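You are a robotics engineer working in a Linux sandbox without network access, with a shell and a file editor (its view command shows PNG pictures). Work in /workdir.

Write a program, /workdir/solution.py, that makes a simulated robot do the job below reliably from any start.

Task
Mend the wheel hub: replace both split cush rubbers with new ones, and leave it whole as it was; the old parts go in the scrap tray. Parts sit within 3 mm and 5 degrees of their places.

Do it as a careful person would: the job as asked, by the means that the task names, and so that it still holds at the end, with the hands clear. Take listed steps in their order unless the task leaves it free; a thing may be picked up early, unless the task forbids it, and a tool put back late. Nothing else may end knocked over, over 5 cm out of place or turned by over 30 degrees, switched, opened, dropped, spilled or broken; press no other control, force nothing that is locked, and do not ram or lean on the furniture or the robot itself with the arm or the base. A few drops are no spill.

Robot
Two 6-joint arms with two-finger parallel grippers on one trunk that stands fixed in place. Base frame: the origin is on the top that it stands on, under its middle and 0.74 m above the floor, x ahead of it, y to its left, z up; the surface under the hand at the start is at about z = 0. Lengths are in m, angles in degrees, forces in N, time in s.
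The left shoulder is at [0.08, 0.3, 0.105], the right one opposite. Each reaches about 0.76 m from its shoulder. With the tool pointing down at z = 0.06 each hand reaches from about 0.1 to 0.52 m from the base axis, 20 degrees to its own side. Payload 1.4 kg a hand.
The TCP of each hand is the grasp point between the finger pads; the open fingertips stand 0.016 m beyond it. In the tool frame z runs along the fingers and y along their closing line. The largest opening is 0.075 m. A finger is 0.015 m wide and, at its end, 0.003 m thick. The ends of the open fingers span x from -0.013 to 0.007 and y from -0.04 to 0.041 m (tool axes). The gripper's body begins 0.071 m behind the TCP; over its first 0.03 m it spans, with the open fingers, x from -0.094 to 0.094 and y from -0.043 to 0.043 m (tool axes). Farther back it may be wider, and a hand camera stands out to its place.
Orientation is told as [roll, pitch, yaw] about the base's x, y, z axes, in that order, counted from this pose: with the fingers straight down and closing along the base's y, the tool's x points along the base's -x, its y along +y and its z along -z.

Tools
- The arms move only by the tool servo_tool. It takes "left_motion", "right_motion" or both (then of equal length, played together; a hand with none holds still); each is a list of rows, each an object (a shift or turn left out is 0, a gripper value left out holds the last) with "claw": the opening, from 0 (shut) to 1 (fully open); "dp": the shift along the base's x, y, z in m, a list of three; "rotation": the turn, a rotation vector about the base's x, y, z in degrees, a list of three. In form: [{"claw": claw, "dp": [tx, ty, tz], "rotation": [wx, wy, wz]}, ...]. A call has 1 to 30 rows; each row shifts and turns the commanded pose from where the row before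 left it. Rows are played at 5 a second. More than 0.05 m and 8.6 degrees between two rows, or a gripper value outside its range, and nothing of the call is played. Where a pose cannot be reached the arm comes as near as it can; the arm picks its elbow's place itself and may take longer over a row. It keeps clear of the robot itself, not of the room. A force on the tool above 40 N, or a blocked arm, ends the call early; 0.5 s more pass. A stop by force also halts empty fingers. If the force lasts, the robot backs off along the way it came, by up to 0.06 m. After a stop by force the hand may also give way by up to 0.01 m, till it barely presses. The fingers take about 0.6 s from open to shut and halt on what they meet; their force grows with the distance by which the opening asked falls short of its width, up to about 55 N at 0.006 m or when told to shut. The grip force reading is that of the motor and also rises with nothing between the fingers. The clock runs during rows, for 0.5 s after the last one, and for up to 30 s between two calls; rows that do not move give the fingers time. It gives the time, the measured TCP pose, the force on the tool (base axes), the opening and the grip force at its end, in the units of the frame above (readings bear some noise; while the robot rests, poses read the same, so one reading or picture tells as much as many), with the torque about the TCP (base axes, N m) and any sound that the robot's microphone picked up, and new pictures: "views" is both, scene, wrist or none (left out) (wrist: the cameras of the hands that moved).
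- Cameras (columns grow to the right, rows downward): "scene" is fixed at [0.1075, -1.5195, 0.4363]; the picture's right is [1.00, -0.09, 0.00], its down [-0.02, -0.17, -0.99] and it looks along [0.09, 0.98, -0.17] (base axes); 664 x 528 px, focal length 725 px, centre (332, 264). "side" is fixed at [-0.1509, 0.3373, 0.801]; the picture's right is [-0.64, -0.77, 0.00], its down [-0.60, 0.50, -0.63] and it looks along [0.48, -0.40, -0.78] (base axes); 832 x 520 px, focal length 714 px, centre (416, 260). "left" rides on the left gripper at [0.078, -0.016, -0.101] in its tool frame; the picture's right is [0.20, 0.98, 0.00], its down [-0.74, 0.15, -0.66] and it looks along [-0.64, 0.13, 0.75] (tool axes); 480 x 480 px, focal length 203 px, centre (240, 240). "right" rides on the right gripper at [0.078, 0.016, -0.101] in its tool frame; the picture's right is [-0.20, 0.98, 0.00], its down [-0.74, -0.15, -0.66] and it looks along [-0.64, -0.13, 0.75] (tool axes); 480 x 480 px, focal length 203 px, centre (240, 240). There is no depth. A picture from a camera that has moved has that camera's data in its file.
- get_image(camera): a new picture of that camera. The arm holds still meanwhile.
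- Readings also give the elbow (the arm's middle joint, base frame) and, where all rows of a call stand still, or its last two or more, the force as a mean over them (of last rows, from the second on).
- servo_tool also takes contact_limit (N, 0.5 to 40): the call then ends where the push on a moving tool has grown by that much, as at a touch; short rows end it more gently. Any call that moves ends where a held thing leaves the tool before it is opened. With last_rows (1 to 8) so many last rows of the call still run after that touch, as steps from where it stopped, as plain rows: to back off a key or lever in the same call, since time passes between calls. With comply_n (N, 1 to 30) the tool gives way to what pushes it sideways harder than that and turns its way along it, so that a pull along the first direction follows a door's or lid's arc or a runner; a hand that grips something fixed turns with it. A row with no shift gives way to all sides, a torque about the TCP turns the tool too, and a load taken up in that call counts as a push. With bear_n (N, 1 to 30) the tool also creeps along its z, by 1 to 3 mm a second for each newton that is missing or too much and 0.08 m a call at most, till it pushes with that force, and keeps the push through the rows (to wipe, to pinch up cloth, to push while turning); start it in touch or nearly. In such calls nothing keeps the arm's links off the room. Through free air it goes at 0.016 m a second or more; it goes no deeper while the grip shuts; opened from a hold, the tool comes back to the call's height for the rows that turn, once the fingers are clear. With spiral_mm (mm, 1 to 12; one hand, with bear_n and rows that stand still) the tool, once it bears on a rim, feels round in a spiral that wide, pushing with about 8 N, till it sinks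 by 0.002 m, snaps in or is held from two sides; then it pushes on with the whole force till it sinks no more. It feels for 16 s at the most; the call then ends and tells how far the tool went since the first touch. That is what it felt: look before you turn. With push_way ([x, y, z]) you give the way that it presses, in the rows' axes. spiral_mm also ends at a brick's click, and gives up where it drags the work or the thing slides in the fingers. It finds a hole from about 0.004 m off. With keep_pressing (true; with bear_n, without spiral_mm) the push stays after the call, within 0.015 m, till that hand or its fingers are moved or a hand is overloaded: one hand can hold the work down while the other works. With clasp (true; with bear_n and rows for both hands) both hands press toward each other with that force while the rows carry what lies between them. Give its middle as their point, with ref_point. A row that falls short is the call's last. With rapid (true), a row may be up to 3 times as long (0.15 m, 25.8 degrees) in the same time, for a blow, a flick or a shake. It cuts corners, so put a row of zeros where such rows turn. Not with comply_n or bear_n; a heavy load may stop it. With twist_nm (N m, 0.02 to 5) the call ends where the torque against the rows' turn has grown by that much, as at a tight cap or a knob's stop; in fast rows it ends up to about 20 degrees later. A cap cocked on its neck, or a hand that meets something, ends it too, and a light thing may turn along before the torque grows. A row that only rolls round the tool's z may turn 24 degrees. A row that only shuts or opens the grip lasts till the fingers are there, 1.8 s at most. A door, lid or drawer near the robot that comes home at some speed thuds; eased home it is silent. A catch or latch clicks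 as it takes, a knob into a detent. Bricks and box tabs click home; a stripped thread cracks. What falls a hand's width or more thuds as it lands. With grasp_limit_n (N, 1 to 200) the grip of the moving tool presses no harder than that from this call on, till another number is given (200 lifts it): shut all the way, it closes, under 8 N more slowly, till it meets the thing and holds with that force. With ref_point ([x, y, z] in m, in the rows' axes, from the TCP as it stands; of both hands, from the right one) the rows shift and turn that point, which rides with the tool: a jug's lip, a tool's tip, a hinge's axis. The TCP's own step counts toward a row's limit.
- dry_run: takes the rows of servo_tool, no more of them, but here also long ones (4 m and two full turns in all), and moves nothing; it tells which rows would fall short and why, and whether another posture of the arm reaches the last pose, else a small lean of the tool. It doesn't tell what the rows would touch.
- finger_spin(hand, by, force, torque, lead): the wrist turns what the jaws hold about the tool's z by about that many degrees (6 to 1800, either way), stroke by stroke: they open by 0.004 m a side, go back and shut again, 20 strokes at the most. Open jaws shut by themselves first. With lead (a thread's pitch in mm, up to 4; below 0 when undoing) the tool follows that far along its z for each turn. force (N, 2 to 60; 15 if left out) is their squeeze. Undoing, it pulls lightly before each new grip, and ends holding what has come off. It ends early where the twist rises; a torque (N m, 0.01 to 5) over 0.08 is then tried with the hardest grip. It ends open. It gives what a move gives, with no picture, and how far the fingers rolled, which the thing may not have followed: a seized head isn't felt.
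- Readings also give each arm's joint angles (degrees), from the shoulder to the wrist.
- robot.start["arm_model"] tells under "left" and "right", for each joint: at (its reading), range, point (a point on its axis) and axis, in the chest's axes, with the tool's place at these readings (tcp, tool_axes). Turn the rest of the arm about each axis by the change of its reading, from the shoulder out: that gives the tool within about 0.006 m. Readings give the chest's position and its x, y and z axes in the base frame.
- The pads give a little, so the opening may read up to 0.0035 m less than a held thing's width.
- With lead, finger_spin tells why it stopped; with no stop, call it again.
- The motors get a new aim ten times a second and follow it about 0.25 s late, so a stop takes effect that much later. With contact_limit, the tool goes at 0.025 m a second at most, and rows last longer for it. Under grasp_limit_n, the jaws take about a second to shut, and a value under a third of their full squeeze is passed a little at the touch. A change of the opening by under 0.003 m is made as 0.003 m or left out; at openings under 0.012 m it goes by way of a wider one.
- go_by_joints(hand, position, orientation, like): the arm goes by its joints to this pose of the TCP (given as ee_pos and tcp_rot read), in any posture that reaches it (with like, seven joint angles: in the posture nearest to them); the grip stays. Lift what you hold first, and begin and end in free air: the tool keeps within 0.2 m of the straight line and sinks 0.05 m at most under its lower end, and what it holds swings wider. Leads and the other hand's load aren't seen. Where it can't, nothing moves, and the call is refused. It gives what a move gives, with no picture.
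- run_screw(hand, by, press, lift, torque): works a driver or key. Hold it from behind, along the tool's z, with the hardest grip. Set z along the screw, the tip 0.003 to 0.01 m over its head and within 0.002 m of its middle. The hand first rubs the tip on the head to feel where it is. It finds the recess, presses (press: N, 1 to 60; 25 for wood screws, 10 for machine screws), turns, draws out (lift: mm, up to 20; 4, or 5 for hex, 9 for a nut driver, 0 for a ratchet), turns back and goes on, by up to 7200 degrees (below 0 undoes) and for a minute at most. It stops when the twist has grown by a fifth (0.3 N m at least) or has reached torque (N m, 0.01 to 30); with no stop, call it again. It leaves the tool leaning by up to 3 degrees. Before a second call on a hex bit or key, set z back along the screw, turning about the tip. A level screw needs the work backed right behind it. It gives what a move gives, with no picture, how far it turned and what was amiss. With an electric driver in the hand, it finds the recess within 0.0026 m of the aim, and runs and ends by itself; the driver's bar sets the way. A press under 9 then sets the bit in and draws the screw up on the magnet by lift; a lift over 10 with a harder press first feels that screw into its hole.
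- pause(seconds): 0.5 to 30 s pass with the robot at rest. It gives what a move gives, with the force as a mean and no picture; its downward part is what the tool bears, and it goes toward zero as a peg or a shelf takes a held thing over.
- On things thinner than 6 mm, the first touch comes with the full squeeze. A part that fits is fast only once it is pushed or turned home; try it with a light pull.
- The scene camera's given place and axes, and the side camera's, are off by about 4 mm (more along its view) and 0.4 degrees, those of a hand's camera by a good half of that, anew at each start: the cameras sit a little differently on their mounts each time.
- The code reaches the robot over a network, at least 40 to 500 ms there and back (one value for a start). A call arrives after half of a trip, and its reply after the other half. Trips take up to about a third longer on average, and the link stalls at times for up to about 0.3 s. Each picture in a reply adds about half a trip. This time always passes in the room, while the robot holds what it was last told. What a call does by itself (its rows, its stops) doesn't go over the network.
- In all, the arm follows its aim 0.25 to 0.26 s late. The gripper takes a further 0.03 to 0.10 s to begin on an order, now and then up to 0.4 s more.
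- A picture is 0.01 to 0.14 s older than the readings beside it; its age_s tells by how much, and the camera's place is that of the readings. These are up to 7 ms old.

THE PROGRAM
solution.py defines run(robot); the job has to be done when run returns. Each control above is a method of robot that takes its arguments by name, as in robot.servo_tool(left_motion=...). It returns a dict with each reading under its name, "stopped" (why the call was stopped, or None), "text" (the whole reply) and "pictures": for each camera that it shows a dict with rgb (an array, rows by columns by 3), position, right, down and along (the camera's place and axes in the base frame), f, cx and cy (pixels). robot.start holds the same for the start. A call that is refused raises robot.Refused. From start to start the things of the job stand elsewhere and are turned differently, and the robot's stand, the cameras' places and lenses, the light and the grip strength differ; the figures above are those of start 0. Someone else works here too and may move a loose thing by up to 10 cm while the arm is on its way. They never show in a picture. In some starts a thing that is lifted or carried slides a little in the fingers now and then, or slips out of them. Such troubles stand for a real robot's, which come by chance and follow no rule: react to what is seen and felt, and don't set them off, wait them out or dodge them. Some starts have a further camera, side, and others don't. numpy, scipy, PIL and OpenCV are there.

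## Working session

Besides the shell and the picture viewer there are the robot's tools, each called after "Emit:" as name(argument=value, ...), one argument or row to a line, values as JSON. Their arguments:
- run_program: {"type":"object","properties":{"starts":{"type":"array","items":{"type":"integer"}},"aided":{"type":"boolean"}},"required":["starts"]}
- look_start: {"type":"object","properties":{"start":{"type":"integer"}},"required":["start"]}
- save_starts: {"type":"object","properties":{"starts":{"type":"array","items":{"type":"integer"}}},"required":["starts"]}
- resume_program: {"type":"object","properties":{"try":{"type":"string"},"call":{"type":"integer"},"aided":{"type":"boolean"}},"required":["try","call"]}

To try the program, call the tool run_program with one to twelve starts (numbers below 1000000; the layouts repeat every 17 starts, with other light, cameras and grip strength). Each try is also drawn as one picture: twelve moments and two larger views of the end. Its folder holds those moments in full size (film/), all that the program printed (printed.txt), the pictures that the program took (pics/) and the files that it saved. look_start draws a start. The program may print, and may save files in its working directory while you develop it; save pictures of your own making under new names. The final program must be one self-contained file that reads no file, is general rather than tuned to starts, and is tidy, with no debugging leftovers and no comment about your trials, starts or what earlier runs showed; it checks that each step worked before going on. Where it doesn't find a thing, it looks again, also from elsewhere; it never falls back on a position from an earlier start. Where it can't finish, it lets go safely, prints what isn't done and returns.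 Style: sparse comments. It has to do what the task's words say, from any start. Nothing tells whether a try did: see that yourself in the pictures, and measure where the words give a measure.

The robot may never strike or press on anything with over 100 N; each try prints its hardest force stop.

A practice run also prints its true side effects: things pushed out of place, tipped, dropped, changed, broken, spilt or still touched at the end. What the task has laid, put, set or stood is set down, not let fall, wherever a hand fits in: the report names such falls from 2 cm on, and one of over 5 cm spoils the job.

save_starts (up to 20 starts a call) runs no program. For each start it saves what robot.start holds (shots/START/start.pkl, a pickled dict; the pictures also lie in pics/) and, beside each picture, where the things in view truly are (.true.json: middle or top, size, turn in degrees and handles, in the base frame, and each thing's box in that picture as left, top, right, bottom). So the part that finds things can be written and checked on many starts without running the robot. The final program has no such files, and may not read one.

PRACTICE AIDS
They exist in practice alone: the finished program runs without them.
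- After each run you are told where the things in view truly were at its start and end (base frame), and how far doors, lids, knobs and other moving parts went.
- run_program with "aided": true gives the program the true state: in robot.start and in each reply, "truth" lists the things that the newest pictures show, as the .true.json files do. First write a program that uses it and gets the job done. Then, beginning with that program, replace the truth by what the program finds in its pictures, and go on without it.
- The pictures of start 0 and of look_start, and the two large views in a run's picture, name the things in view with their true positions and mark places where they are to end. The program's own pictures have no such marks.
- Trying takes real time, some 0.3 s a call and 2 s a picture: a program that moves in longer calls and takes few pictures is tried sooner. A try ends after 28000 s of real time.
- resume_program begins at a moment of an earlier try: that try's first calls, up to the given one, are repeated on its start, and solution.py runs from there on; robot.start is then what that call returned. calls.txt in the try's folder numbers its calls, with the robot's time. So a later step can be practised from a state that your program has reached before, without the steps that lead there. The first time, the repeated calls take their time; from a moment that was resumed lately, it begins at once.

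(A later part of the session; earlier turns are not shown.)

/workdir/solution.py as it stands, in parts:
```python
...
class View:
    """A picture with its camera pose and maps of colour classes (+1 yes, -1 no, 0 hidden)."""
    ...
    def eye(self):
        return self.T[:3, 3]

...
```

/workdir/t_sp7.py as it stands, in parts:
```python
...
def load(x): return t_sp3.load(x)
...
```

Emit:
run_program(
  starts=[130,131,132,133,134,135,136,137,138,139,140,141],
)

```text
start 130: the program ran to its end; ended at 323 s after 127 calls; force stops 0; side effects: none; picture: runs/034_start130/film.png
truly, at the start (base frame, m): cush rubber middle [0.351, 0.111, 0.014], turned -105.0 degrees; cush rubber middle [0.137, 0.039, 0.014], turned 30.0 degrees; cush rubber middle [0.324, -0.094, 0.062], turned -90.0 degrees; sprocket carrier middle [0.31, -0.05, 0.082], turned -90.0 degrees; axle spacer middle [0.31, -0.05, 0.112], turned -90.0 degrees; split cush rubber middle [0.273, -0.077, 0.062], turned -90.0 degrees; scrap tray top [0.245, 0.25, 0.004], turned 115.0 degrees; cork friction plate middle [0.415, -0.45, 0.016], turned -12.0 degrees; scrap tray middle [0.245, 0.25, 0.015], turned 115.0 degrees; cork friction plate middle [0.255, -0.45, 0.016], turned -64.0 degrees; wheel hub leaflet middle [0.55, -0.113, 0.133], turned -80.0 degrees; ribbed board middle [0.415, -0.53, 0.007], turned -90.0 degrees; wheel hub middle [0.31, -0.05, 0.033], turned -90.0 degrees; ribbed board middle [0.255, -0.53, 0.007], turned -90.0 degrees; cork friction plate middle [0.415, -0.61, 0.016], turned -38.0 degrees; cork friction plate middle [0.255, -0.61, 0.016], turned -90.0 degrees
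truly, at the end (base frame, m): cush rubber middle [0.356, -0.05, 0.062], turned -90.0 degrees; cush rubber middle [0.324, -0.007, 0.062], turned -146.0 degrees; cush rubber middle [0.273, -0.023, 0.062], turned -90.0 degrees; cush rubber middle [0.273, -0.077, 0.062], turned 51.0 degrees; cush rubber middle [0.324, -0.094, 0.062], turned -90.0 degrees; sprocket carrier middle [0.31, -0.05, 0.082], turned -90.0 degrees; axle spacer middle [0.31, -0.051, 0.112], turned -90.0 degrees; split cush rubber middle [0.228, 0.287, 0.018], turned -100.0 degrees; scrap tray top [0.245, 0.25, 0.004], turned 115.0 degrees; cork friction plate middle [0.255, -0.45, 0.016], turned -64.0 degrees; scrap tray middle [0.245, 0.25, 0.015], turned 115.0 degrees; ribbed board middle [0.255, -0.53, 0.007], turned -90.0 degrees; cork friction plate middle [0.255, -0.61, 0.016], turned -90.0 degrees; cork friction plate middle [0.415, -0.45, 0.016], turned -12.0 degrees; ribbed board middle [0.415, -0.53, 0.007], turned -90.0 degrees; cork friction plate middle [0.415, -0.61, 0.016], turned -38.0 degrees

start 131: the program ran to its end; ended at 282 s after 119 calls; force stops 0; side effects: none; picture: runs/034_start131/film.png
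truly, at the start (base frame, m): cush rubber middle [0.095, 0.123, 0.014], turned 89.0 degrees; cush rubber middle [0.196, 0.077, 0.014], turned -127.0 degrees; cush rubber middle [0.324, -0.094, 0.062], turned -90.0 degrees; sprocket carrier middle [0.31, -0.05, 0.082], turned -90.0 degrees; axle spacer middle [0.31, -0.05, 0.112], turned -90.0 degrees; split cush rubber middle [0.273, -0.077, 0.062], turned -90.0 degrees; scrap tray top [0.311, 0.22, 0.004], turned -176.0 degrees; scrap tray middle [0.311, 0.22, 0.015], turned -176.0 degrees; cork friction plate middle [0.415, -0.45, 0.016], turned -12.0 degrees; cork friction plate middle [0.255, -0.45, 0.016], turned -64.0 degrees; ribbed board middle [0.415, -0.53, 0.007], turned -90.0 degrees; wheel hub leaflet middle [0.547, 0.077, 0.133], turned -93.0 degrees; wheel hub middle [0.31, -0.05, 0.033], turned -90.0 degrees; ribbed board middle [0.255, -0.53, 0.007], turned -90.0 degrees; cork friction plate middle [0.415, -0.61, 0.016], turned -38.0 degrees; cork friction plate middle [0.255, -0.61, 0.016], turned -90.0 degrees
truly, at the end (base frame, m): cush rubber middle [0.356, -0.05, 0.062], turned -90.0 degrees; cush rubber middle [0.324, -0.006, 0.062], turned 80.0 degrees; cush rubber middle [0.273, -0.023, 0.062], turned -90.0 degrees; cush rubber middle [0.272, -0.077, 0.062], turned -169.0 degrees; cush rubber middle [0.324, -0.094, 0.062], turned -90.0 degrees; sprocket carrier middle [0.31, -0.05, 0.082], turned -90.0 degrees; axle spacer middle [0.31, -0.049, 0.112], turned -90.0 degrees; split cush rubber middle [0.285, 0.218, 0.018], turned -71.0 degrees; split cush rubber middle [0.339, 0.221, 0.018], turned -50.0 degrees; scrap tray top [0.311, 0.22, 0.004], turned -176.0 degrees; cork friction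 plate middle [0.255, -0.45, 0.016], turned -64.0 degrees; scrap tray middle [0.311, 0.22, 0.015], turned -176.0 degrees; ribbed board middle [0.255, -0.53, 0.007], turned -90.0 degrees; cork friction plate middle [0.415, -0.45, 0.016], turned -12.0 degrees; cork friction plate middle [0.255, -0.61, 0.016], turned -90.0 degrees; ribbed board middle [0.415, -0.53, 0.007], turned -90.0 degrees

start 132: the program ran to its end; ended at 292 s after 126 calls; force stops 0; side effects: none; picture: runs/034_start132/film.png
truly, at the start (base frame, m): cush rubber middle [0.235, 0.083, 0.014], turned -109.0 degrees; cush rubber middle [0.183, -0.127, 0.014], turned 44.0 degrees; cush rubber middle [0.324, -0.094, 0.062], turned -90.0 degrees; sprocket carrier middle [0.31, -0.05, 0.082], turned -90.0 degrees; axle spacer middle [0.31, -0.05, 0.112], turned -90.0 degrees; split cush rubber middle [0.273, -0.077, 0.062], turned -90.0 degrees; scrap tray top [0.36, 0.17, 0.004], turned -90.0 degrees; scrap tray middle [0.36, 0.17, 0.015], turned -90.0 degrees; cork friction plate middle [0.415, -0.45, 0.016], turned -12.0 degrees; wheel hub leaflet middle [0.541, -0.115, 0.133], turned -94.0 degrees; cork friction plate middle [0.255, -0.45, 0.016], turned -64.0 degrees; ribbed board middle [0.415, -0.53, 0.007], turned -90.0 degrees; wheel hub middle [0.31, -0.05, 0.033], turned -90.0 degrees; ribbed board middle [0.255, -0.53, 0.007], turned -90.0 degrees; cork friction plate middle [0.415, -0.61, 0.016], turned -38.0 degrees; cork friction plate middle [0.255, -0.61, 0.016], turned -90.0 degrees
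truly, at the end (base frame, m): cush rubber middle [0.356, -0.05, 0.062], turned -90.0 degrees; cush rubber middle [0.324, -0.007, 0.062], turned -117.0 degrees; cush rubber middle [0.273, -0.023, 0.062], turned -90.0 degrees; cush rubber middle [0.272, -0.077, 0.062], turned -47.0 degrees; cush rubber middle [0.324, -0.094, 0.062], turned -90.0 degrees; sprocket carrier middle [0.31, -0.05, 0.082], turned -91.0 degrees; axle spacer middle [0.31, -0.051, 0.112], turned -91.0 degrees; split cush rubber middle [0.362, 0.196, 0.018], turned -93.0 degrees; split cush rubber middle [0.364, 0.14, 0.018], turned -90.0 degrees; scrap tray top [0.36, 0.17, 0.004], turned -90.0 degrees; cork friction plate middle [0.255, -0.45, 0.016], turned -64.0 degrees; ribbed board middle [0.255, -0.53, 0.007], turned -90.0 degrees; cork friction plate middle [0.415, -0.45, 0.016], turned -12.0 degrees; scrap tray middle [0.36, 0.17, 0.015], turned -90.0 degrees; cork friction plate middle [0.255, -0.61, 0.016], turned -90.0 degrees; ribbed board middle [0.415, -0.53, 0.007], turned -90.0 degrees

start 133: the program ran to its end; ended at 379 s after 135 calls; force stops 0; side effects: none; picture: runs/034_start133/film.png
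truly, at the start (base frame, m): cush rubber middle [0.256, -0.05, 0.062], turned -90.0 degrees; cush rubber middle [0.285, -0.173, 0.014], turned 21.0 degrees; cush rubber middle [0.173, -0.023, 0.062], turned -90.0 degrees; cush rubber middle [-0.027, 0.246, 0.014], turned -148.0 degrees; cush rubber middle [0.224, -0.094, 0.062], turned -90.0 degrees; sprocket carrier middle [0.21, -0.05, 0.082], turned -90.0 degrees; axle spacer middle [0.21, -0.05, 0.112], turned -90.0 degrees; split cush rubber middle [0.173, -0.077, 0.062], turned -90.0 degrees; scrap tray top [0.257, 0.143, 0.004], turned 66.0 degrees; cork friction plate middle [0.315, -0.45, 0.016], turned -12.0 degrees; scrap tray middle [0.257, 0.143, 0.015], turned 66.0 degrees; ribbed board middle [0.315, -0.53, 0.007], turned -90.0 degrees; wheel hub leaflet middle [0.472, 0.021, 0.133], turned -93.0 degrees; cork friction plate middle [0.155, -0.45, 0.016], turned -64.0 degrees; wheel hub middle [0.21, -0.05, 0.033], turned -90.0 degrees; cork friction plate middle [0.315, -0.61, 0.016], turned -38.0 degrees
truly, at the end (base frame, m): cush rubber middle [0.256, -0.05, 0.062], turned -90.0 degrees; cush rubber middle [0.173, -0.078, 0.062], turned -169.0 degrees; cush rubber middle [0.173, -0.023, 0.062], turned -90.0 degrees; cush rubber middle [0.224, -0.006, 0.062], turned -120.0 degrees; cush rubber middle [0.224, -0.094, 0.062], turned -90.0 degrees; sprocket carrier middle [0.21, -0.05, 0.082], turned -90.0 degrees; axle spacer middle [0.21, -0.05, 0.112], turned -90.0 degrees; split cush rubber middle [0.269, 0.169, 0.018], turned -80.0 degrees; split cush rubber middle [0.246, 0.119, 0.018], turned -10.0 degrees; scrap tray top [0.257, 0.143, 0.004], turned 66.0 degrees; cork friction plate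 middle [0.315, -0.45, 0.016], turned -12.0 degrees; cork friction plate middle [0.155, -0.45, 0.016], turned -64.0 degrees; ribbed board middle [0.315, -0.53, 0.007], turned -90.0 degrees; ribbed board middle [0.155, -0.53, 0.007], turned -90.0 degrees; scrap tray middle [0.257, 0.143, 0.015], turned 66.0 degrees; cork friction plate middle [0.315, -0.61, 0.016], turned -38.0 degrees

start 134: the program ran to its end; ended at 285 s after 110 calls; force stops 0; side effects: none; picture: runs/034_start134/film.png
truly, at the start (base frame, m): cush rubber middle [0.356, 0.05, 0.062], turned -90.0 degrees; cush rubber middle [0.185, 0.094, 0.014], turned -15.0 degrees; cush rubber middle [0.199, 0.229, 0.014], turned 107.0 degrees; cush rubber middle [0.324, 0.006, 0.062], turned -90.0 degrees; sprocket carrier middle [0.31, 0.05, 0.082], turned -90.0 degrees; axle spacer middle [0.31, 0.05, 0.112], turned -90.0 degrees; split cush rubber middle [0.273, 0.023, 0.062], turned -90.0 degrees; scrap tray top [0.36, 0.27, 0.004], turned -90.0 degrees; scrap tray middle [0.36, 0.27, 0.015], turned -90.0 degrees; cork friction plate middle [0.415, -0.35, 0.016], turned -12.0 degrees; ribbed board middle [0.415, -0.43, 0.007], turned -90.0 degrees; wheel hub leaflet middle [0.535, 0.163, 0.133], turned -91.0 degrees; cork friction plate middle [0.255, -0.35, 0.016], turned -64.0 degrees; ribbed board middle [0.255, -0.43, 0.007], turned -90.0 degrees; cork friction plate middle [0.415, -0.51, 0.016], turned -38.0 degrees; wheel hub middle [0.31, 0.05, 0.033], turned -90.0 degrees
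truly, at the end (base frame, m): cush rubber middle [0.356, 0.05, 0.062], turned -90.0 degrees; cush rubber middle [0.324, 0.093, 0.062], turned 154.0 degrees; cush rubber middle [0.273, 0.023, 0.062], turned 105.0 degrees; cush rubber middle [0.324, 0.006, 0.062], turned -90.0 degrees; sprocket carrier middle [0.31, 0.05, 0.082], turned -90.0 degrees; axle spacer middle [0.31, 0.05, 0.112], turned -90.0 degrees; split cush rubber middle [0.357, 0.246, 0.018], turned -59.0 degrees; scrap tray top [0.36, 0.27, 0.004], turned -90.0 degrees; cork friction plate middle [0.255, -0.35, 0.016], turned -64.0 degrees; ribbed board middle [0.255, -0.43, 0.007], turned -90.0 degrees; cork friction plate middle [0.255, -0.51, 0.016], turned -90.0 degrees; scrap tray middle [0.36, 0.27, 0.015], turned -90.0 degrees; cork friction plate middle [0.415, -0.35, 0.016], turned -12.0 degrees; ribbed board middle [0.415, -0.43, 0.007], turned -90.0 degrees; cork friction plate middle [0.415, -0.51, 0.016], turned -38.0 degrees; parts board middle [0.43, -0.7, 0.011], turned -90.0 degrees

start 135: the program ran to its end; ended at 341 s after 139 calls; force stops 0; side effects: none; picture: runs/034_start135/film.png
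truly, at the start (base frame, m): cush rubber middle [0.137, -0.061, 0.014], turned 85.0 degrees; cush rubber middle [0.251, 0.302, 0.014], turned -160.0 degrees; cush rubber middle [0.324, -0.094, 0.062], turned -90.0 degrees; sprocket carrier middle [0.31, -0.05, 0.082], turned -90.0 degrees; axle spacer middle [0.31, -0.05, 0.112], turned -90.0 degrees; split cush rubber middle [0.273, -0.077, 0.062], turned -90.0 degrees; scrap tray top [0.348, 0.112, 0.004], turned 9.0 degrees; cork friction plate middle [0.415, -0.45, 0.016], turned -12.0 degrees; scrap tray middle [0.348, 0.112, 0.015], turned 9.0 degrees; cork friction plate middle [0.255, -0.45, 0.016], turned -64.0 degrees; ribbed board middle [0.415, -0.53, 0.007], turned -90.0 degrees; wheel hub middle [0.31, -0.05, 0.033], turned -90.0 degrees; ribbed board middle [0.255, -0.53, 0.007], turned -90.0 degrees; wheel hub leaflet middle [0.572, -0.048, 0.133], turned -91.0 degrees; cork friction plate middle [0.415, -0.61, 0.016], turned -38.0 degrees
truly, at the end (base frame, m): cush rubber middle [0.356, -0.05, 0.062], turned -90.0 degrees; cush rubber middle [0.273, -0.078, 0.062], turned 114.0 degrees; cush rubber middle [0.273, -0.023, 0.062], turned -90.0 degrees; cush rubber middle [0.325, -0.007, 0.062], turned -130.0 degrees; cush rubber middle [0.324, -0.094, 0.062], turned -90.0 degrees; sprocket carrier middle [0.31, -0.05, 0.082], turned -90.0 degrees; axle spacer middle [0.31, -0.05, 0.112], turned -89.0 degrees; split cush rubber middle [0.376, 0.117, 0.018], turned -59.0 degrees; split cush rubber middle [0.321, 0.109, 0.018], turned -51.0 degrees; scrap tray top [0.348, 0.112, 0.004], turned 9.0 degrees; cork friction plate middle [0.255, -0.45, 0.016], turned -64.0 degrees; ribbed board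 middle [0.255, -0.53, 0.007], turned -90.0 degrees; cork friction plate middle [0.415, -0.45, 0.016], turned -12.0 degrees; cork friction plate middle [0.255, -0.61, 0.016], turned -90.0 degrees; scrap tray middle [0.348, 0.112, 0.015], turned 9.0 degrees; ribbed board middle [0.415, -0.53, 0.007], turned -90.0 degrees

start 136: the program ran to its end; ended at 298 s after 120 calls; force stops 0; side effects: none; picture: runs/034_start136/film.png
truly, at the start (base frame, m): cush rubber middle [0.188, 0.02, 0.014], turned -129.0 degrees; cush rubber middle [0.141, 0.137, 0.014], turned -176.0 degrees; sprocket carrier middle [0.31, 0.0, 0.082], turned -90.0 degrees; axle spacer middle [0.31, 0.0, 0.112], turned -90.0 degrees; split cush rubber middle [0.273, -0.027, 0.062], turned -90.0 degrees; scrap tray top [0.353, 0.178, 0.004], turned -86.0 degrees; cork friction plate middle [0.415, -0.4, 0.016], turned -12.0 degrees; scrap tray middle [0.353, 0.178, 0.015], turned -86.0 degrees; cork friction plate middle [0.255, -0.4, 0.016], turned -64.0 degrees; ribbed board middle [0.415, -0.48, 0.007], turned -90.0 degrees; ribbed board middle [0.255, -0.48, 0.007], turned -90.0 degrees; cork friction plate middle [0.415, -0.56, 0.016], turned -38.0 degrees; wheel hub leaflet middle [0.542, 0.013, 0.133], turned -86.0 degrees; cork friction plate middle [0.255, -0.56, 0.016], turned -90.0 degrees; wheel hub middle [0.31, 0.0, 0.033], turned -90.0 degrees
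truly, at the end (base frame, m): cush rubber middle [0.356, 0.0, 0.062], turned -90.0 degrees; cush rubber middle [0.273, -0.026, 0.062], turned 41.0 degrees; cush rubber middle [0.273, 0.027, 0.062], turned -90.0 degrees; cush rubber middle [0.325, 0.044, 0.062], turned 83.0 degrees; cush rubber middle [0.324, -0.044, 0.062], turned -90.0 degrees; sprocket carrier middle [0.31, 0.0, 0.082], turned -90.0 degrees; axle spacer middle [0.31, 0.0, 0.112], turned -90.0 degrees; split cush rubber middle [0.354, 0.154, 0.018], turned -88.0 degrees; split cush rubber middle [0.351, 0.205, 0.018], turned -91.0 degrees; scrap tray top [0.353, 0.178, 0.004], turned -86.0 degrees; cork friction plate middle [0.255, -0.4, 0.016], turned -64.0 degrees; ribbed board middle [0.255, -0.48, 0.007], turned -90.0 degrees; cork friction plate middle [0.255, -0.56, 0.016], turned -90.0 degrees; cork friction plate middle [0.415, -0.4, 0.016], turned -12.0 degrees; scrap tray middle [0.353, 0.178, 0.015], turned -86.0 degrees; ribbed board middle [0.415, -0.48, 0.007], turned -90.0 degrees

start 137: the program ran to its end; ended at 281 s after 112 calls; force stops 0; side effects: none; picture: runs/034_start137/film.png
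truly, at the start (base frame, m): cush rubber middle [0.091, 0.09, 0.014], turned 154.0 degrees; cush rubber middle [0.162, 0.176, 0.014], turned 131.0 degrees; sprocket carrier middle [0.26, 0.0, 0.082], turned -90.0 degrees; axle spacer middle [0.26, 0.0, 0.112], turned -90.0 degrees; scrap tray top [0.251, 0.291, 0.004], turned 160.0 degrees; cork friction plate middle [0.365, -0.4, 0.016], turned -12.0 degrees; cork friction plate middle [0.205, -0.4, 0.016], turned -64.0 degrees; scrap tray middle [0.251, 0.291, 0.015], turned 160.0 degrees; ribbed board middle [0.365, -0.48, 0.007], turned -90.0 degrees; ribbed board middle [0.205, -0.48, 0.007], turned -90.0 degrees; wheel hub leaflet middle [0.495, -0.089, 0.133], turned -95.0 degrees; cork friction plate middle [0.365, -0.56, 0.016], turned -38.0 degrees; cork friction plate middle [0.205, -0.56, 0.016], turned -90.0 degrees; wheel hub middle [0.26, 0.0, 0.033], turned -90.0 degrees
truly, at the end (base frame, m): cush rubber middle [0.306, 0.0, 0.062], turned -90.0 degrees; cush rubber middle [0.222, -0.027, 0.062], turned -147.0 degrees; cush rubber middle [0.223, 0.027, 0.062], turned -90.0 degrees; cush rubber middle [0.274, 0.044, 0.062], turned 17.0 degrees; cush rubber middle [0.274, -0.044, 0.062], turned -90.0 degrees; sprocket carrier middle [0.26, 0.0, 0.082], turned -90.0 degrees; axle spacer middle [0.26, 0.0, 0.112], turned -90.0 degrees; split cush rubber middle [0.224, 0.3, 0.018], turned -40.0 degrees; split cush rubber middle [0.289, 0.278, 0.018], turned 50.0 degrees; scrap tray top [0.251, 0.291, 0.004], turned 160.0 degrees; cork friction plate middle [0.205, -0.4, 0.016], turned -64.0 degrees; scrap tray middle [0.251, 0.291, 0.015], turned 160.0 degrees; ribbed board middle [0.205, -0.48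, 0.007], turned -90.0 degrees; cork friction plate middle [0.365, -0.4, 0.016], turned -12.0 degrees; cork friction plate middle [0.205, -0.56, 0.016], turned -90.0 degrees; ribbed board middle [0.365, -0.48, 0.007], turned -90.0 degrees

start 138: the program ran to its end; ended at 296 s after 119 calls; force stops 0; side effects: none; picture: runs/034_start138/film.png
truly, at the start (base frame, m): cush rubber middle [0.423, -0.063, 0.014], turned 127.0 degrees; cush rubber middle [0.203, -0.166, 0.014], turned 132.0 degrees; cush rubber middle [0.324, -0.094, 0.062], turned -90.0 degrees; sprocket carrier middle [0.31, -0.05, 0.082], turned -90.0 degrees; axle spacer middle [0.31, -0.05, 0.112], turned -90.0 degrees; split cush rubber middle [0.273, -0.077, 0.062], turned -90.0 degrees; scrap tray top [0.351, 0.139, 0.004], turned -40.0 degrees; cork friction plate middle [0.415, -0.45, 0.016], turned -12.0 degrees; scrap tray middle [0.351, 0.139, 0.015], turned -40.0 degrees; cork friction plate middle [0.255, -0.45, 0.016], turned -64.0 degrees; ribbed board middle [0.415, -0.53, 0.007], turned -90.0 degrees; wheel hub middle [0.31, -0.05, 0.033], turned -90.0 degrees; ribbed board middle [0.255, -0.53, 0.007], turned -90.0 degrees; wheel hub leaflet middle [0.583, -0.027, 0.133], turned -89.0 degrees; cork friction plate middle [0.415, -0.61, 0.016], turned -38.0 degrees; cork friction plate middle [0.255, -0.61, 0.016], turned -90.0 degrees
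truly, at the end (base frame, m): cush rubber middle [0.356, -0.05, 0.062], turned -90.0 degrees; cush rubber middle [0.324, -0.007, 0.062], turned 178.0 degrees; cush rubber middle [0.273, -0.023, 0.062], turned -90.0 degrees; cush rubber middle [0.272, -0.077, 0.062], turned 61.0 degrees; cush rubber middle [0.324, -0.094, 0.062], turned -90.0 degrees; sprocket carrier middle [0.31, -0.05, 0.082], turned -90.0 degrees; axle spacer middle [0.31, -0.05, 0.112], turned -90.0 degrees; split cush rubber middle [0.373, 0.12, 0.018], turned -91.0 degrees; split cush rubber middle [0.331, 0.155, 0.018], turned -80.0 degrees; scrap tray top [0.351, 0.139, 0.004], turned -40.0 degrees; cork friction plate middle [0.255, -0.45, 0.016], turned -64.0 degrees; ribbed board middle [0.255, -0.53, 0.007], turned -90.0 degrees; cork friction plate middle [0.415, -0.45, 0.016], turned -12.0 degrees; cork friction plate middle [0.255, -0.61, 0.016], turned -90.0 degrees; scrap tray middle [0.351, 0.139, 0.015], turned -40.0 degrees; ribbed board middle [0.415, -0.53, 0.007], turned -90.0 degrees

start 139: the program ran to its end; ended at 323 s after 119 calls; force stops 0; side effects: none; picture: runs/034_start139/film.png
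truly, at the start (base frame, m): cush rubber middle [0.075, 0.091, 0.014], turned -122.0 degrees; cush rubber middle [0.189, 0.14, 0.014], turned 139.0 degrees; sprocket carrier middle [0.31, 0.0, 0.082], turned -90.0 degrees; axle spacer middle [0.31, 0.0, 0.112], turned -90.0 degrees; scrap tray top [0.36, 0.22, 0.004], turned -90.0 degrees; scrap tray middle [0.36, 0.22, 0.015], turned -90.0 degrees; cork friction plate middle [0.415, -0.4, 0.016], turned -12.0 degrees; cork friction plate middle [0.255, -0.4, 0.016], turned -64.0 degrees; ribbed board middle [0.415, -0.48, 0.007], turned -90.0 degrees; ribbed board middle [0.255, -0.48, 0.007], turned -90.0 degrees; cork friction plate middle [0.415, -0.56, 0.016], turned -38.0 degrees; wheel hub middle [0.31, 0.0, 0.033], turned -90.0 degrees; wheel hub leaflet middle [0.542, -0.001, 0.133], turned -88.0 degrees
truly, at the end (base frame, m): cush rubber middle [0.356, 0.0, 0.062], turned -90.0 degrees; cush rubber middle [0.273, -0.028, 0.062], turned -4.0 degrees; cush rubber middle [0.273, 0.027, 0.062], turned -90.0 degrees; cush rubber middle [0.324, 0.044, 0.062], turned 39.0 degrees; cush rubber middle [0.324, -0.044, 0.062], turned -90.0 degrees; sprocket carrier middle [0.31, 0.0, 0.082], turned -90.0 degrees; axle spacer middle [0.31, 0.0, 0.112], turned -90.0 degrees; split cush rubber middle [0.359, 0.192, 0.018], turned -90.0 degrees; split cush rubber middle [0.359, 0.26, 0.018], turned -20.0 degrees; scrap tray top [0.36, 0.22, 0.004], turned -90.0 degrees; cork friction plate middle [0.255, -0.4, 0.016], turned -64.0 degrees; ribbed board middle [0.255, -0.48, 0.007], turned -90.0 degrees; cork friction plate middle [0.255, -0.56, 0.016], turned -90.0 degrees; scrap tray middle [0.36, 0.22, 0.015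], turned -90.0 degrees; cork friction plate middle [0.415, -0.4, 0.016], turned -12.0 degrees; ribbed board middle [0.415, -0.48, 0.007], turned -90.0 degrees

start 140: the program ran to its end; ended at 276 s after 116 calls; force stops 0; side effects: none; picture: runs/034_start140/film.png
truly, at the start (base frame, m): cush rubber middle [0.439, -0.122, 0.014], turned -99.0 degrees; cush rubber middle [0.208, 0.093, 0.014], turned -34.0 degrees; cush rubber middle [0.324, -0.094, 0.062], turned -90.0 degrees; sprocket carrier middle [0.31, -0.05, 0.082], turned -90.0 degrees; axle spacer middle [0.31, -0.05, 0.112], turned -90.0 degrees; split cush rubber middle [0.273, -0.077, 0.062], turned -90.0 degrees; scrap tray top [0.36, 0.17, 0.004], turned -90.0 degrees; scrap tray middle [0.36, 0.17, 0.015], turned -90.0 degrees; cork friction plate middle [0.415, -0.45, 0.016], turned -12.0 degrees; cork friction plate middle [0.255, -0.45, 0.016], turned -64.0 degrees; ribbed board middle [0.415, -0.53, 0.007], turned -90.0 degrees; wheel hub middle [0.31, -0.05, 0.033], turned -90.0 degrees; wheel hub leaflet middle [0.592, -0.071, 0.133], turned -91.0 degrees; ribbed board middle [0.255, -0.53, 0.007], turned -90.0 degrees; cork friction plate middle [0.415, -0.61, 0.016], turned -38.0 degrees; cork friction plate middle [0.255, -0.61, 0.016], turned -90.0 degrees
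truly, at the end (base frame, m): cush rubber middle [0.356, -0.05, 0.062], turned -90.0 degrees; cush rubber middle [0.324, -0.006, 0.062], turned -50.0 degrees; cush rubber middle [0.273, -0.023, 0.062], turned -90.0 degrees; cush rubber middle [0.272, -0.077, 0.062], turned -164.0 degrees; cush rubber middle [0.324, -0.094, 0.062], turned -90.0 degrees; sprocket carrier middle [0.31, -0.05, 0.082], turned -90.0 degrees; axle spacer middle [0.31, -0.05, 0.112], turned -90.0 degrees; split cush rubber middle [0.364, 0.197, 0.018], turned -91.0 degrees; split cush rubber middle [0.361, 0.141, 0.018], turned -91.0 degrees; scrap tray top [0.36, 0.17, 0.004], turned -90.0 degrees; cork friction plate middle [0.255, -0.45, 0.016], turned -64.0 degrees; ribbed board middle [0.255, -0.53, 0.007], turned -90.0 degrees; scrap tray middle [0.36, 0.17, 0.015], turned -90.0 degrees; cork friction plate middle [0.415, -0.45, 0.016], turned -12.0 degrees; cork friction plate middle [0.255, -0.61, 0.016], turned -90.0 degrees; ribbed board middle [0.415, -0.53, 0.007], turned -90.0 degrees

start 141: the program ran to its end; ended at 319 s after 121 calls; force stops 0; side effects: none; picture: runs/034_start141/film.png
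truly, at the start (base frame, m): cush rubber middle [0.356, -0.05, 0.062], turned -90.0 degrees; cush rubber middle [0.126, 0.102, 0.014], turned -93.0 degrees; cush rubber middle [0.118, 0.048, 0.014], turned -139.0 degrees; cush rubber middle [0.324, -0.094, 0.062], turned -90.0 degrees; sprocket carrier middle [0.31, -0.05, 0.082], turned -90.0 degrees; axle spacer middle [0.31, -0.05, 0.112], turned -90.0 degrees; split cush rubber middle [0.273, -0.077, 0.062], turned -90.0 degrees; scrap tray top [0.36, 0.17, 0.004], turned -90.0 degrees; scrap tray middle [0.36, 0.17, 0.015], turned -90.0 degrees; cork friction plate middle [0.415, -0.45, 0.016], turned -12.0 degrees; cork friction plate middle [0.255, -0.45, 0.016], turned -64.0 degrees; ribbed board middle [0.415, -0.53, 0.007], turned -90.0 degrees; wheel hub middle [0.31, -0.05, 0.033], turned -90.0 degrees; wheel hub leaflet middle [0.558, 0.065, 0.133], turned -89.0 degrees; ribbed board middle [0.255, -0.53, 0.007], turned -90.0 degrees; cork friction plate middle [0.415, -0.61, 0.016], turned -38.0 degrees
truly, at the end (base frame, m): cush rubber middle [0.356, -0.05, 0.062], turned -90.0 degrees; cush rubber middle [0.324, -0.006, 0.062], turned -134.0 degrees; cush rubber middle [0.273, -0.023, 0.062], turned -90.0 degrees; cush rubber middle [0.272, -0.078, 0.062], turned -120.0 degrees; cush rubber middle [0.324, -0.094, 0.062], turned -90.0 degrees; sprocket carrier middle [0.31, -0.05, 0.082], turned -90.0 degrees; axle spacer middle [0.31, -0.05, 0.112], turned -90.0 degrees; scrap tray top [0.36, 0.17, 0.004], turned -90.0 degrees; cork friction plate middle [0.255, -0.45, 0.016], turned -64.0 degrees; ribbed board middle [0.255, -0.53, 0.007], turned -90.0 degrees; scrap tray middle [0.36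, 0.17, 0.015], turned -90.0 degrees; cork friction plate middle [0.255, -0.61, 0.016], turned -90.0 degrees; cork friction plate middle [0.415, -0.45, 0.016], turned -12.0 degrees; ribbed board middle [0.415, -0.53, 0.007], turned -90.0 degrees; cork friction plate middle [0.415, -0.61, 0.016], turned -38.0 degrees; wheel hub middle [0.31, -0.05, 0.033], turned -90.0 degrees
```

View /workdir/runs/034_start141/film.png

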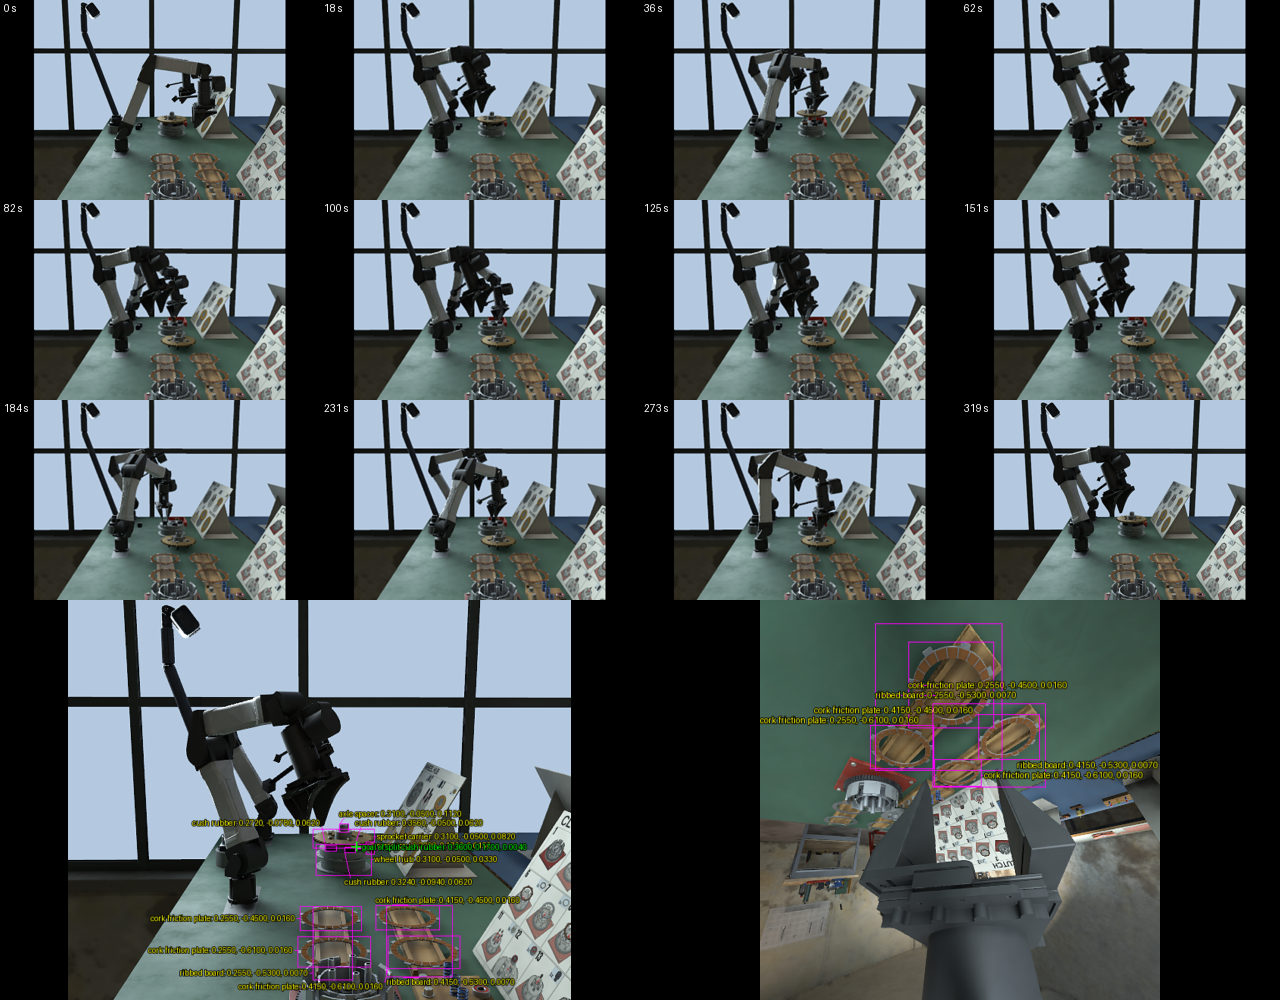

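```bash
cd /workdir; cp solution.py final_v1.py
cat > t_end.py <<'E'
"""for each run: the last hand picture with the tray in it, and the last one of the open hub"""
import sys,glob,cv2,numpy as np,util
import final_v1 as S
tiles=[]
for d in sys.argv[1:]:
    fs=sorted(f for f in glob.glob(d+'/pics/*.png') if 'left' in f or 'right' in f)
    tray=hub=None
    for f in fs:
        v=S.View(util.load(f[:-4])); red=cv2.dilate(np.uint8(v.classes['red']>.5),np.ones((3,3)))
        if red[:260,120:360].mean()>.35 and v.eye[2]>.17: tray=f
    # the open hub: last picture before the carrier is fetched again
    warm=[float((S.View(util.load(f[:-4])).classes['warm'][60:260,140:340]>.5).mean()) for f in fs[-26:]]
    k=max(i for i in range(len(warm)-4) if warm[i]<.05)
    hub=fs[-26:][k]
    for f in (tray,hub):
        im=cv2.imread(f)[20:300,100:380].copy(); cv2.putText(im,d.split('_')[-1]+' '+f.split('/')[-1][:3],(4,14),0,.45,(0,255,255),1); tiles.append(im)
while len(tiles)%6: tiles.append(tiles[0]*0)
cv2.imwrite('v/m.png',np.vstack([np.hstack(tiles[i:i+6]) for i in range(0,len(tiles),6)]))
E
python3 t_end.py runs/034_start130 runs/034_start134 runs/034_start141
```

```text
(no output)
```

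View /workdir/v/m.png

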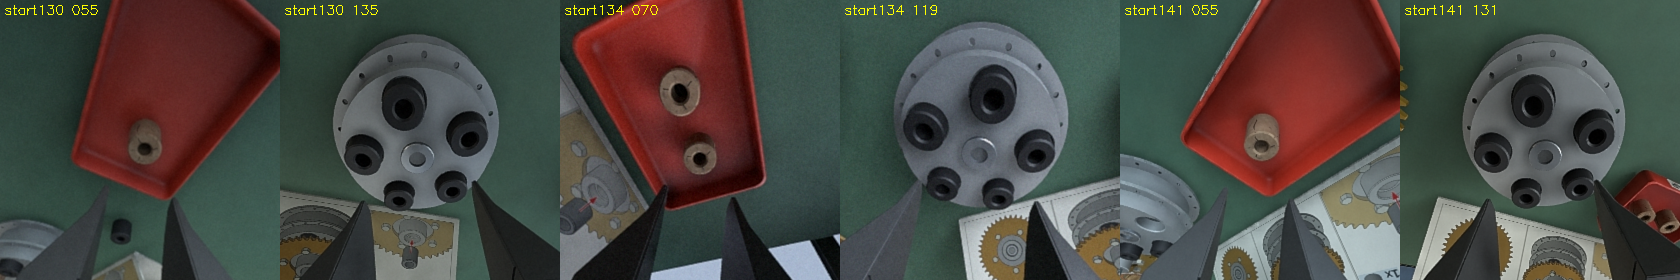

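```bash
cd /workdir; cmp solution.py final_v1.py && echo same; grep -c pause runs/034_start*/calls.txt; ls runs/034_start130/pics | tail -80 | tr '\n' ' '
```

```text
same
runs/034_start130/calls.txt:0
runs/034_start131/calls.txt:0
runs/034_start132/calls.txt:0
runs/034_start133/calls.txt:0
runs/034_start134/calls.txt:0
runs/034_start135/calls.txt:2
runs/034_start136/calls.txt:0
runs/034_start137/calls.txt:0
runs/034_start138/calls.txt:0
runs/034_start139/calls.txt:0
runs/034_start140/calls.txt:0
runs/034_start141/calls.txt:0
094_right.json 094_right.png 096_right.json 096_right.png 097_right.json 097_right.png 098_right.json 098_right.png 099_right.json 099_right.png 101_right.json 101_right.png 102_right.json 102_right.png 103_right.json 103_right.png 104_right.json 104_right.png 108_right.json 108_right.png 110_left.json 110_left.png 112_left.json 112_left.png 115_left.json 115_left.png 116_left.json 116_left.png 117_left.json 117_left.png 119_left.json 119_left.png 120_left.json 120_left.png 121_left.json 121_left.png 122_left.json 122_left.png 123_left.json 123_left.png 125_left.json 125_left.png 126_left.json 126_left.png 127_left.json 127_left.png 128_left.json 128_left.png 132_left.json 132_left.png 133_left.json 133_left.png 135_right.json 135_right.png 136_right.json 136_right.png 138_right.json 138_right.png 142_right.json 142_right.png 143_right.json 143_right.png 148_right.json 148_right.png 149_right.json 149_right.png 150_right.json 150_right.png 151_right.json 151_right.png 152_right.json 152_right.png 153_right.json 153_right.png 154_right.json 154_right.png 156_right.json 156_right.png 159_right.json 159_right.png 
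```

```bash
cd /workdir; cat mont.py; cat t_end.py
```

```text
import sys
from PIL import Image, ImageDraw
def mont(files,out,cols=3,scale=1.0):
    ims=[Image.open(f).convert('RGB') for f in files]
    w=int(max(i.size[0] for i in ims)*scale); h=int(max(i.size[1] for i in ims)*scale)
    M=Image.new('RGB',(w*min(cols,len(ims)),h*((len(ims)+cols-1)//cols)))
    for k,(f,i) in enumerate(zip(files,ims)):
        i=i.resize((int(i.size[0]*scale),int(i.size[1]*scale)),Image.LANCZOS)
        ImageDraw.Draw(i).text((3,3),f.split('/')[-1],fill='yellow')
        M.paste(i,((k%cols)*w,(k//cols)*h))
    M.save(out)
if __name__=='__main__':
    mont(sys.argv[3:],'v/m.png',int(sys.argv[1]),float(sys.argv[2]))
"""for each run: the last hand picture with the tray in it, and the last one of the open hub"""
import sys,glob,cv2,numpy as np,util
import final_v1 as S
tiles=[]
for d in sys.argv[1:]:
    fs=sorted(f for f in glob.glob(d+'/pics/*.png') if 'left' in f or 'right' in f)
    tray=hub=None
    for f in fs:
        v=S.View(util.load(f[:-4])); red=cv2.dilate(np.uint8(v.classes['red']>.5),np.ones((3,3)))
        if red[:260,120:360].mean()>.35 and v.eye[2]>.17: tray=f
    # the open hub: last picture before the carrier is fetched again
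    warm=[float((S.View(util.load(f[:-4])).classes['warm'][60:260,140:340]>.5).mean()) for f in fs[-26:]]
    k=max(i for i in range(len(warm)-4) if warm[i]<.05)
    hub=fs[-26:][k]
    for f in (tray,hub):
        im=cv2.imread(f)[20:300,100:380].copy(); cv2.putText(im,d.split('_')[-1]+' '+f.split('/')[-1][:3],(4,14),0,.45,(0,255,255),1); tiles.append(im)
while len(tiles)%6: tiles.append(tiles[0]*0)
cv2.imwrite('v/m.png',np.vstack([np.hstack(tiles[i:i+6]) for i in range(0,len(tiles),6)]))
```

```bash
cd /workdir; python3 - <<'E'
import glob,cv2,numpy as np,util
import final_v1 as S
d='runs/034_start130'
fs=sorted(f for f in glob.glob(d+'/pics/*.png') if 'left' in f or 'right' in f)
out=[]
for f in fs:
    v=S.View(util.load(f[:-4])); r=float((v.classes['red']>.5).mean())
    if r>.03: out.append((f.split('/')[-1],round(r,2),np.round(v.eye,2).tolist()))
print(out)
E
grep -n -B6 -A8 pause runs/034_start135/calls.txt | cut -c1-220; ls runs/034_start130 runs/034_start130/film
```

```text
[('001_left.png', 0.07, [0.13, 0.22, 0.28]), ('006_left.png', 0.06, [0.11, 0.22, 0.27]), ('048_left.png', 0.13, [0.18, 0.28, 0.2]), ('055_left.png', 0.13, [0.18, 0.28, 0.19]), ('069_left.png', 0.05, [0.18, 0.37, 0.2]), ('075_left.png', 0.06, [0.18, 0.37, 0.19]), ('110_left.png', 0.05, [0.26, 0.1, 0.21]), ('112_left.png', 0.07, [0.25, 0.11, 0.14]), ('115_left.png', 0.06, [0.25, 0.1, 0.12]), ('116_left.png', 0.06, [0.25, 0.11, 0.18])]
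8-8 26.3 s servo_tool
9-9 28.1 s servo_tool
10-10 29.5 s servo_tool
11-11 31.6 s servo_tool
12-12 32.7 s servo_tool
13-13 35.2 s servo_tool
14:14 37.0 s pause
15-15 38.4 s servo_tool
16-16 39.5 s servo_tool
17-17 42.6 s servo_tool
18-18 44.4 s servo_tool
19-19 46.3 s servo_tool
20-20 47.6 s servo_tool
21-21 49.7 s servo_tool
22-22 50.9 s servo_tool
--
107-107 275.1 s servo_tool
108-108 276.9 s servo_tool
109-109 278.3 s servo_tool
110-110 280.4 s servo_tool
111-111 281.5 s servo_tool
112-112 284.6 s servo_tool
113:113 286.4 s pause
114-114 287.8 s servo_tool
115-115 289.5 s servo_tool
116-116 292.1 s servo_tool
117-117 293.9 s servo_tool
118-118 296.9 s servo_tool
119-119 298.7 s servo_tool
120-120 300.6 s servo_tool
121-121 301.8 s servo_tool
runs/034_start130:
calls.txt
film
film.png
pics
printed.txt
solution.py

runs/034_start130/film:
00_0s.png
01_22s.png
02_40s.png
03_68s.png
04_87s.png
05_105s.png
06_131s.png
07_155s.png
08_187s.png
09_234s.png
10_276s.png
11_323s.png
```

```bash
cd /workdir; python3 mont.py 3 0.8 runs/034_start130/pics/075_left.png runs/034_start130/pics/112_left.png runs/034_start130/pics/116_left.png; grep -n "pause" -B14 -A14 final_v1.py | head -120
```

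```text
774-    def find_fingers(self, view):
775-        T, quality = track(view, np.eye(4), lambda eye: finger_edges(self.width), 0 * Z,
776-                           (9, 7, 5, 4, 3, 2, 2), doubt=(0.005, 1e-4))
777-        if quality > 0.6:
778-            self.mount_errors.append(-T[:3, 3])
779-
780-    def send(self, rows, **options):
781-        try:
782-            self.note(self.robot.servo_tool(**{f"{self.name}_motion": rows}, **options))
783-        except self.robot.Refused as refusal:
784-            raise Retry(f"a move was refused: {refusal}") from refusal
785-        if self.load is None:
786-            return
787-        if "left the tool" in (self.stopped or ""):
788:            self.note({**self.robot.pause(seconds=1.0), "stopped": self.stopped})
789-        if self.width < (0.043 if self.load.kind == "carrier" else 0.016):
790-            raise Dropped(f"the fingers do not hold the {self.load}")
791-
792-    def play(self, start, postures, opening=None, look=False, **options):
793-        """Go on from the start posture through these postures, one a row."""
794-        poses = self.nominal.tool(np.vstack([start, postures, postures[-1]]))
795-        rows = [{"dp": (b - a)[:3, 3].tolist(), "rotation": (rotvec(b[:3, :3] @ a[:3, :3].T) / DEG).tolist()}
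796-                for a, b in zip(poses, poses[1:])]
797-        if opening is not None:
798-            rows[0]["claw"] = min(1.0, opening / OPEN)
799-        for first in range(0, len(rows), 30):
800-            views = "wrist" if look and first + 30 >= len(rows) else "none"
801-            self.send(rows[first:first + 30], views=views, **options)
802-            if self.stopped:
```

View /workdir/v/m.png

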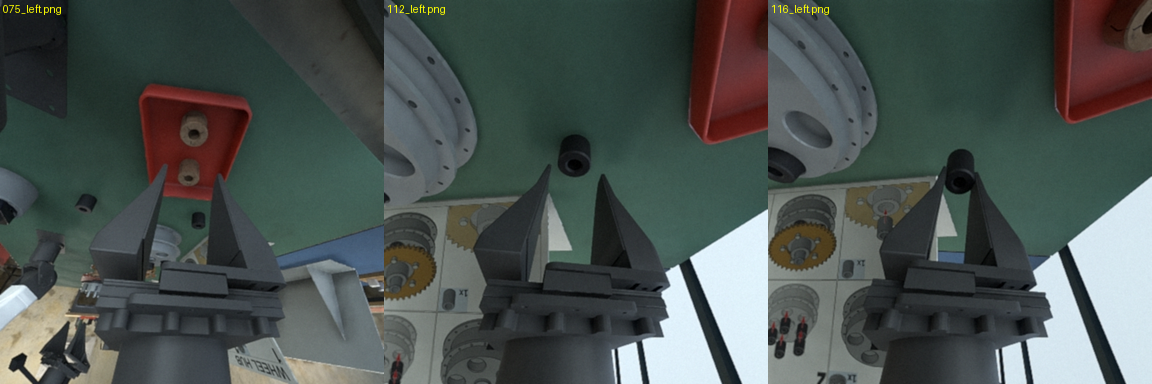

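```bash
cd /workdir; ls runs/034_start135/pics | grep png | tr '\n' ' '; sed -n 1,30p runs/034_start135/calls.txt | tr '\n' ';'; cat runs/034_start135/printed.txt | head -30
```

```text
000_left.png 000_right.png 000_scene.png 000_side.png 001_left.png 002_right.png 006_left.png 008_right.png 010_right.png 011_right.png 016_right.png 017_right.png 021_right.png 022_right.png 024_right.png 029_right.png 030_right.png 040_right.png 042_right.png 045_left.png 047_left.png 050_left.png 052_left.png 054_left.png 056_left.png 057_left.png 063_left.png 065_left.png 066_left.png 072_left.png 074_left.png 075_left.png 077_left.png 078_left.png 084_left.png 086_right.png 088_right.png 091_right.png 092_right.png 093_right.png 095_right.png 096_right.png 097_right.png 098_right.png 100_right.png 101_right.png 102_right.png 103_right.png 107_right.png 110_left.png 111_left.png 114_left.png 115_left.png 117_left.png 118_left.png 119_left.png 120_left.png 122_left.png 123_left.png 124_left.png 125_left.png 126_left.png 127_left.png 131_left.png 132_left.png 135_right.png 136_right.png 137_right.png 142_right.png 143_right.png 146_right.png 147_right.png 148_right.png 149_right.png 151_right.png 156_right.png 157_right.png 161_right.png 162_right.png 163_right.png 164_right.png 165_right.png 166_right.png 167_right.png 171_right.png 1 3.8 s servo_tool;2 7.5 s servo_tool;3 12.8 s servo_tool;4 14.5 s servo_tool;5 17.7 s servo_tool;6 21.6 s servo_tool;7 24.4 s servo_tool;8 26.3 s servo_tool;9 28.1 s servo_tool;10 29.5 s servo_tool;11 31.6 s servo_tool;12 32.7 s servo_tool;13 35.2 s servo_tool;14 37.0 s pause;15 38.4 s servo_tool;16 39.5 s servo_tool;17 42.6 s servo_tool;18 44.4 s servo_tool;19 46.3 s servo_tool;20 47.6 s servo_tool;21 49.7 s servo_tool;22 50.9 s servo_tool;23 55.3 s servo_tool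;24 56.8 s servo_tool;25 58.2 s servo_tool;26 59.5 s servo_tool;27 60.8 s servo_tool;28 62.1 s servo_tool;29 63.3 s servo_tool;30 65.0 s servo_tool;
```

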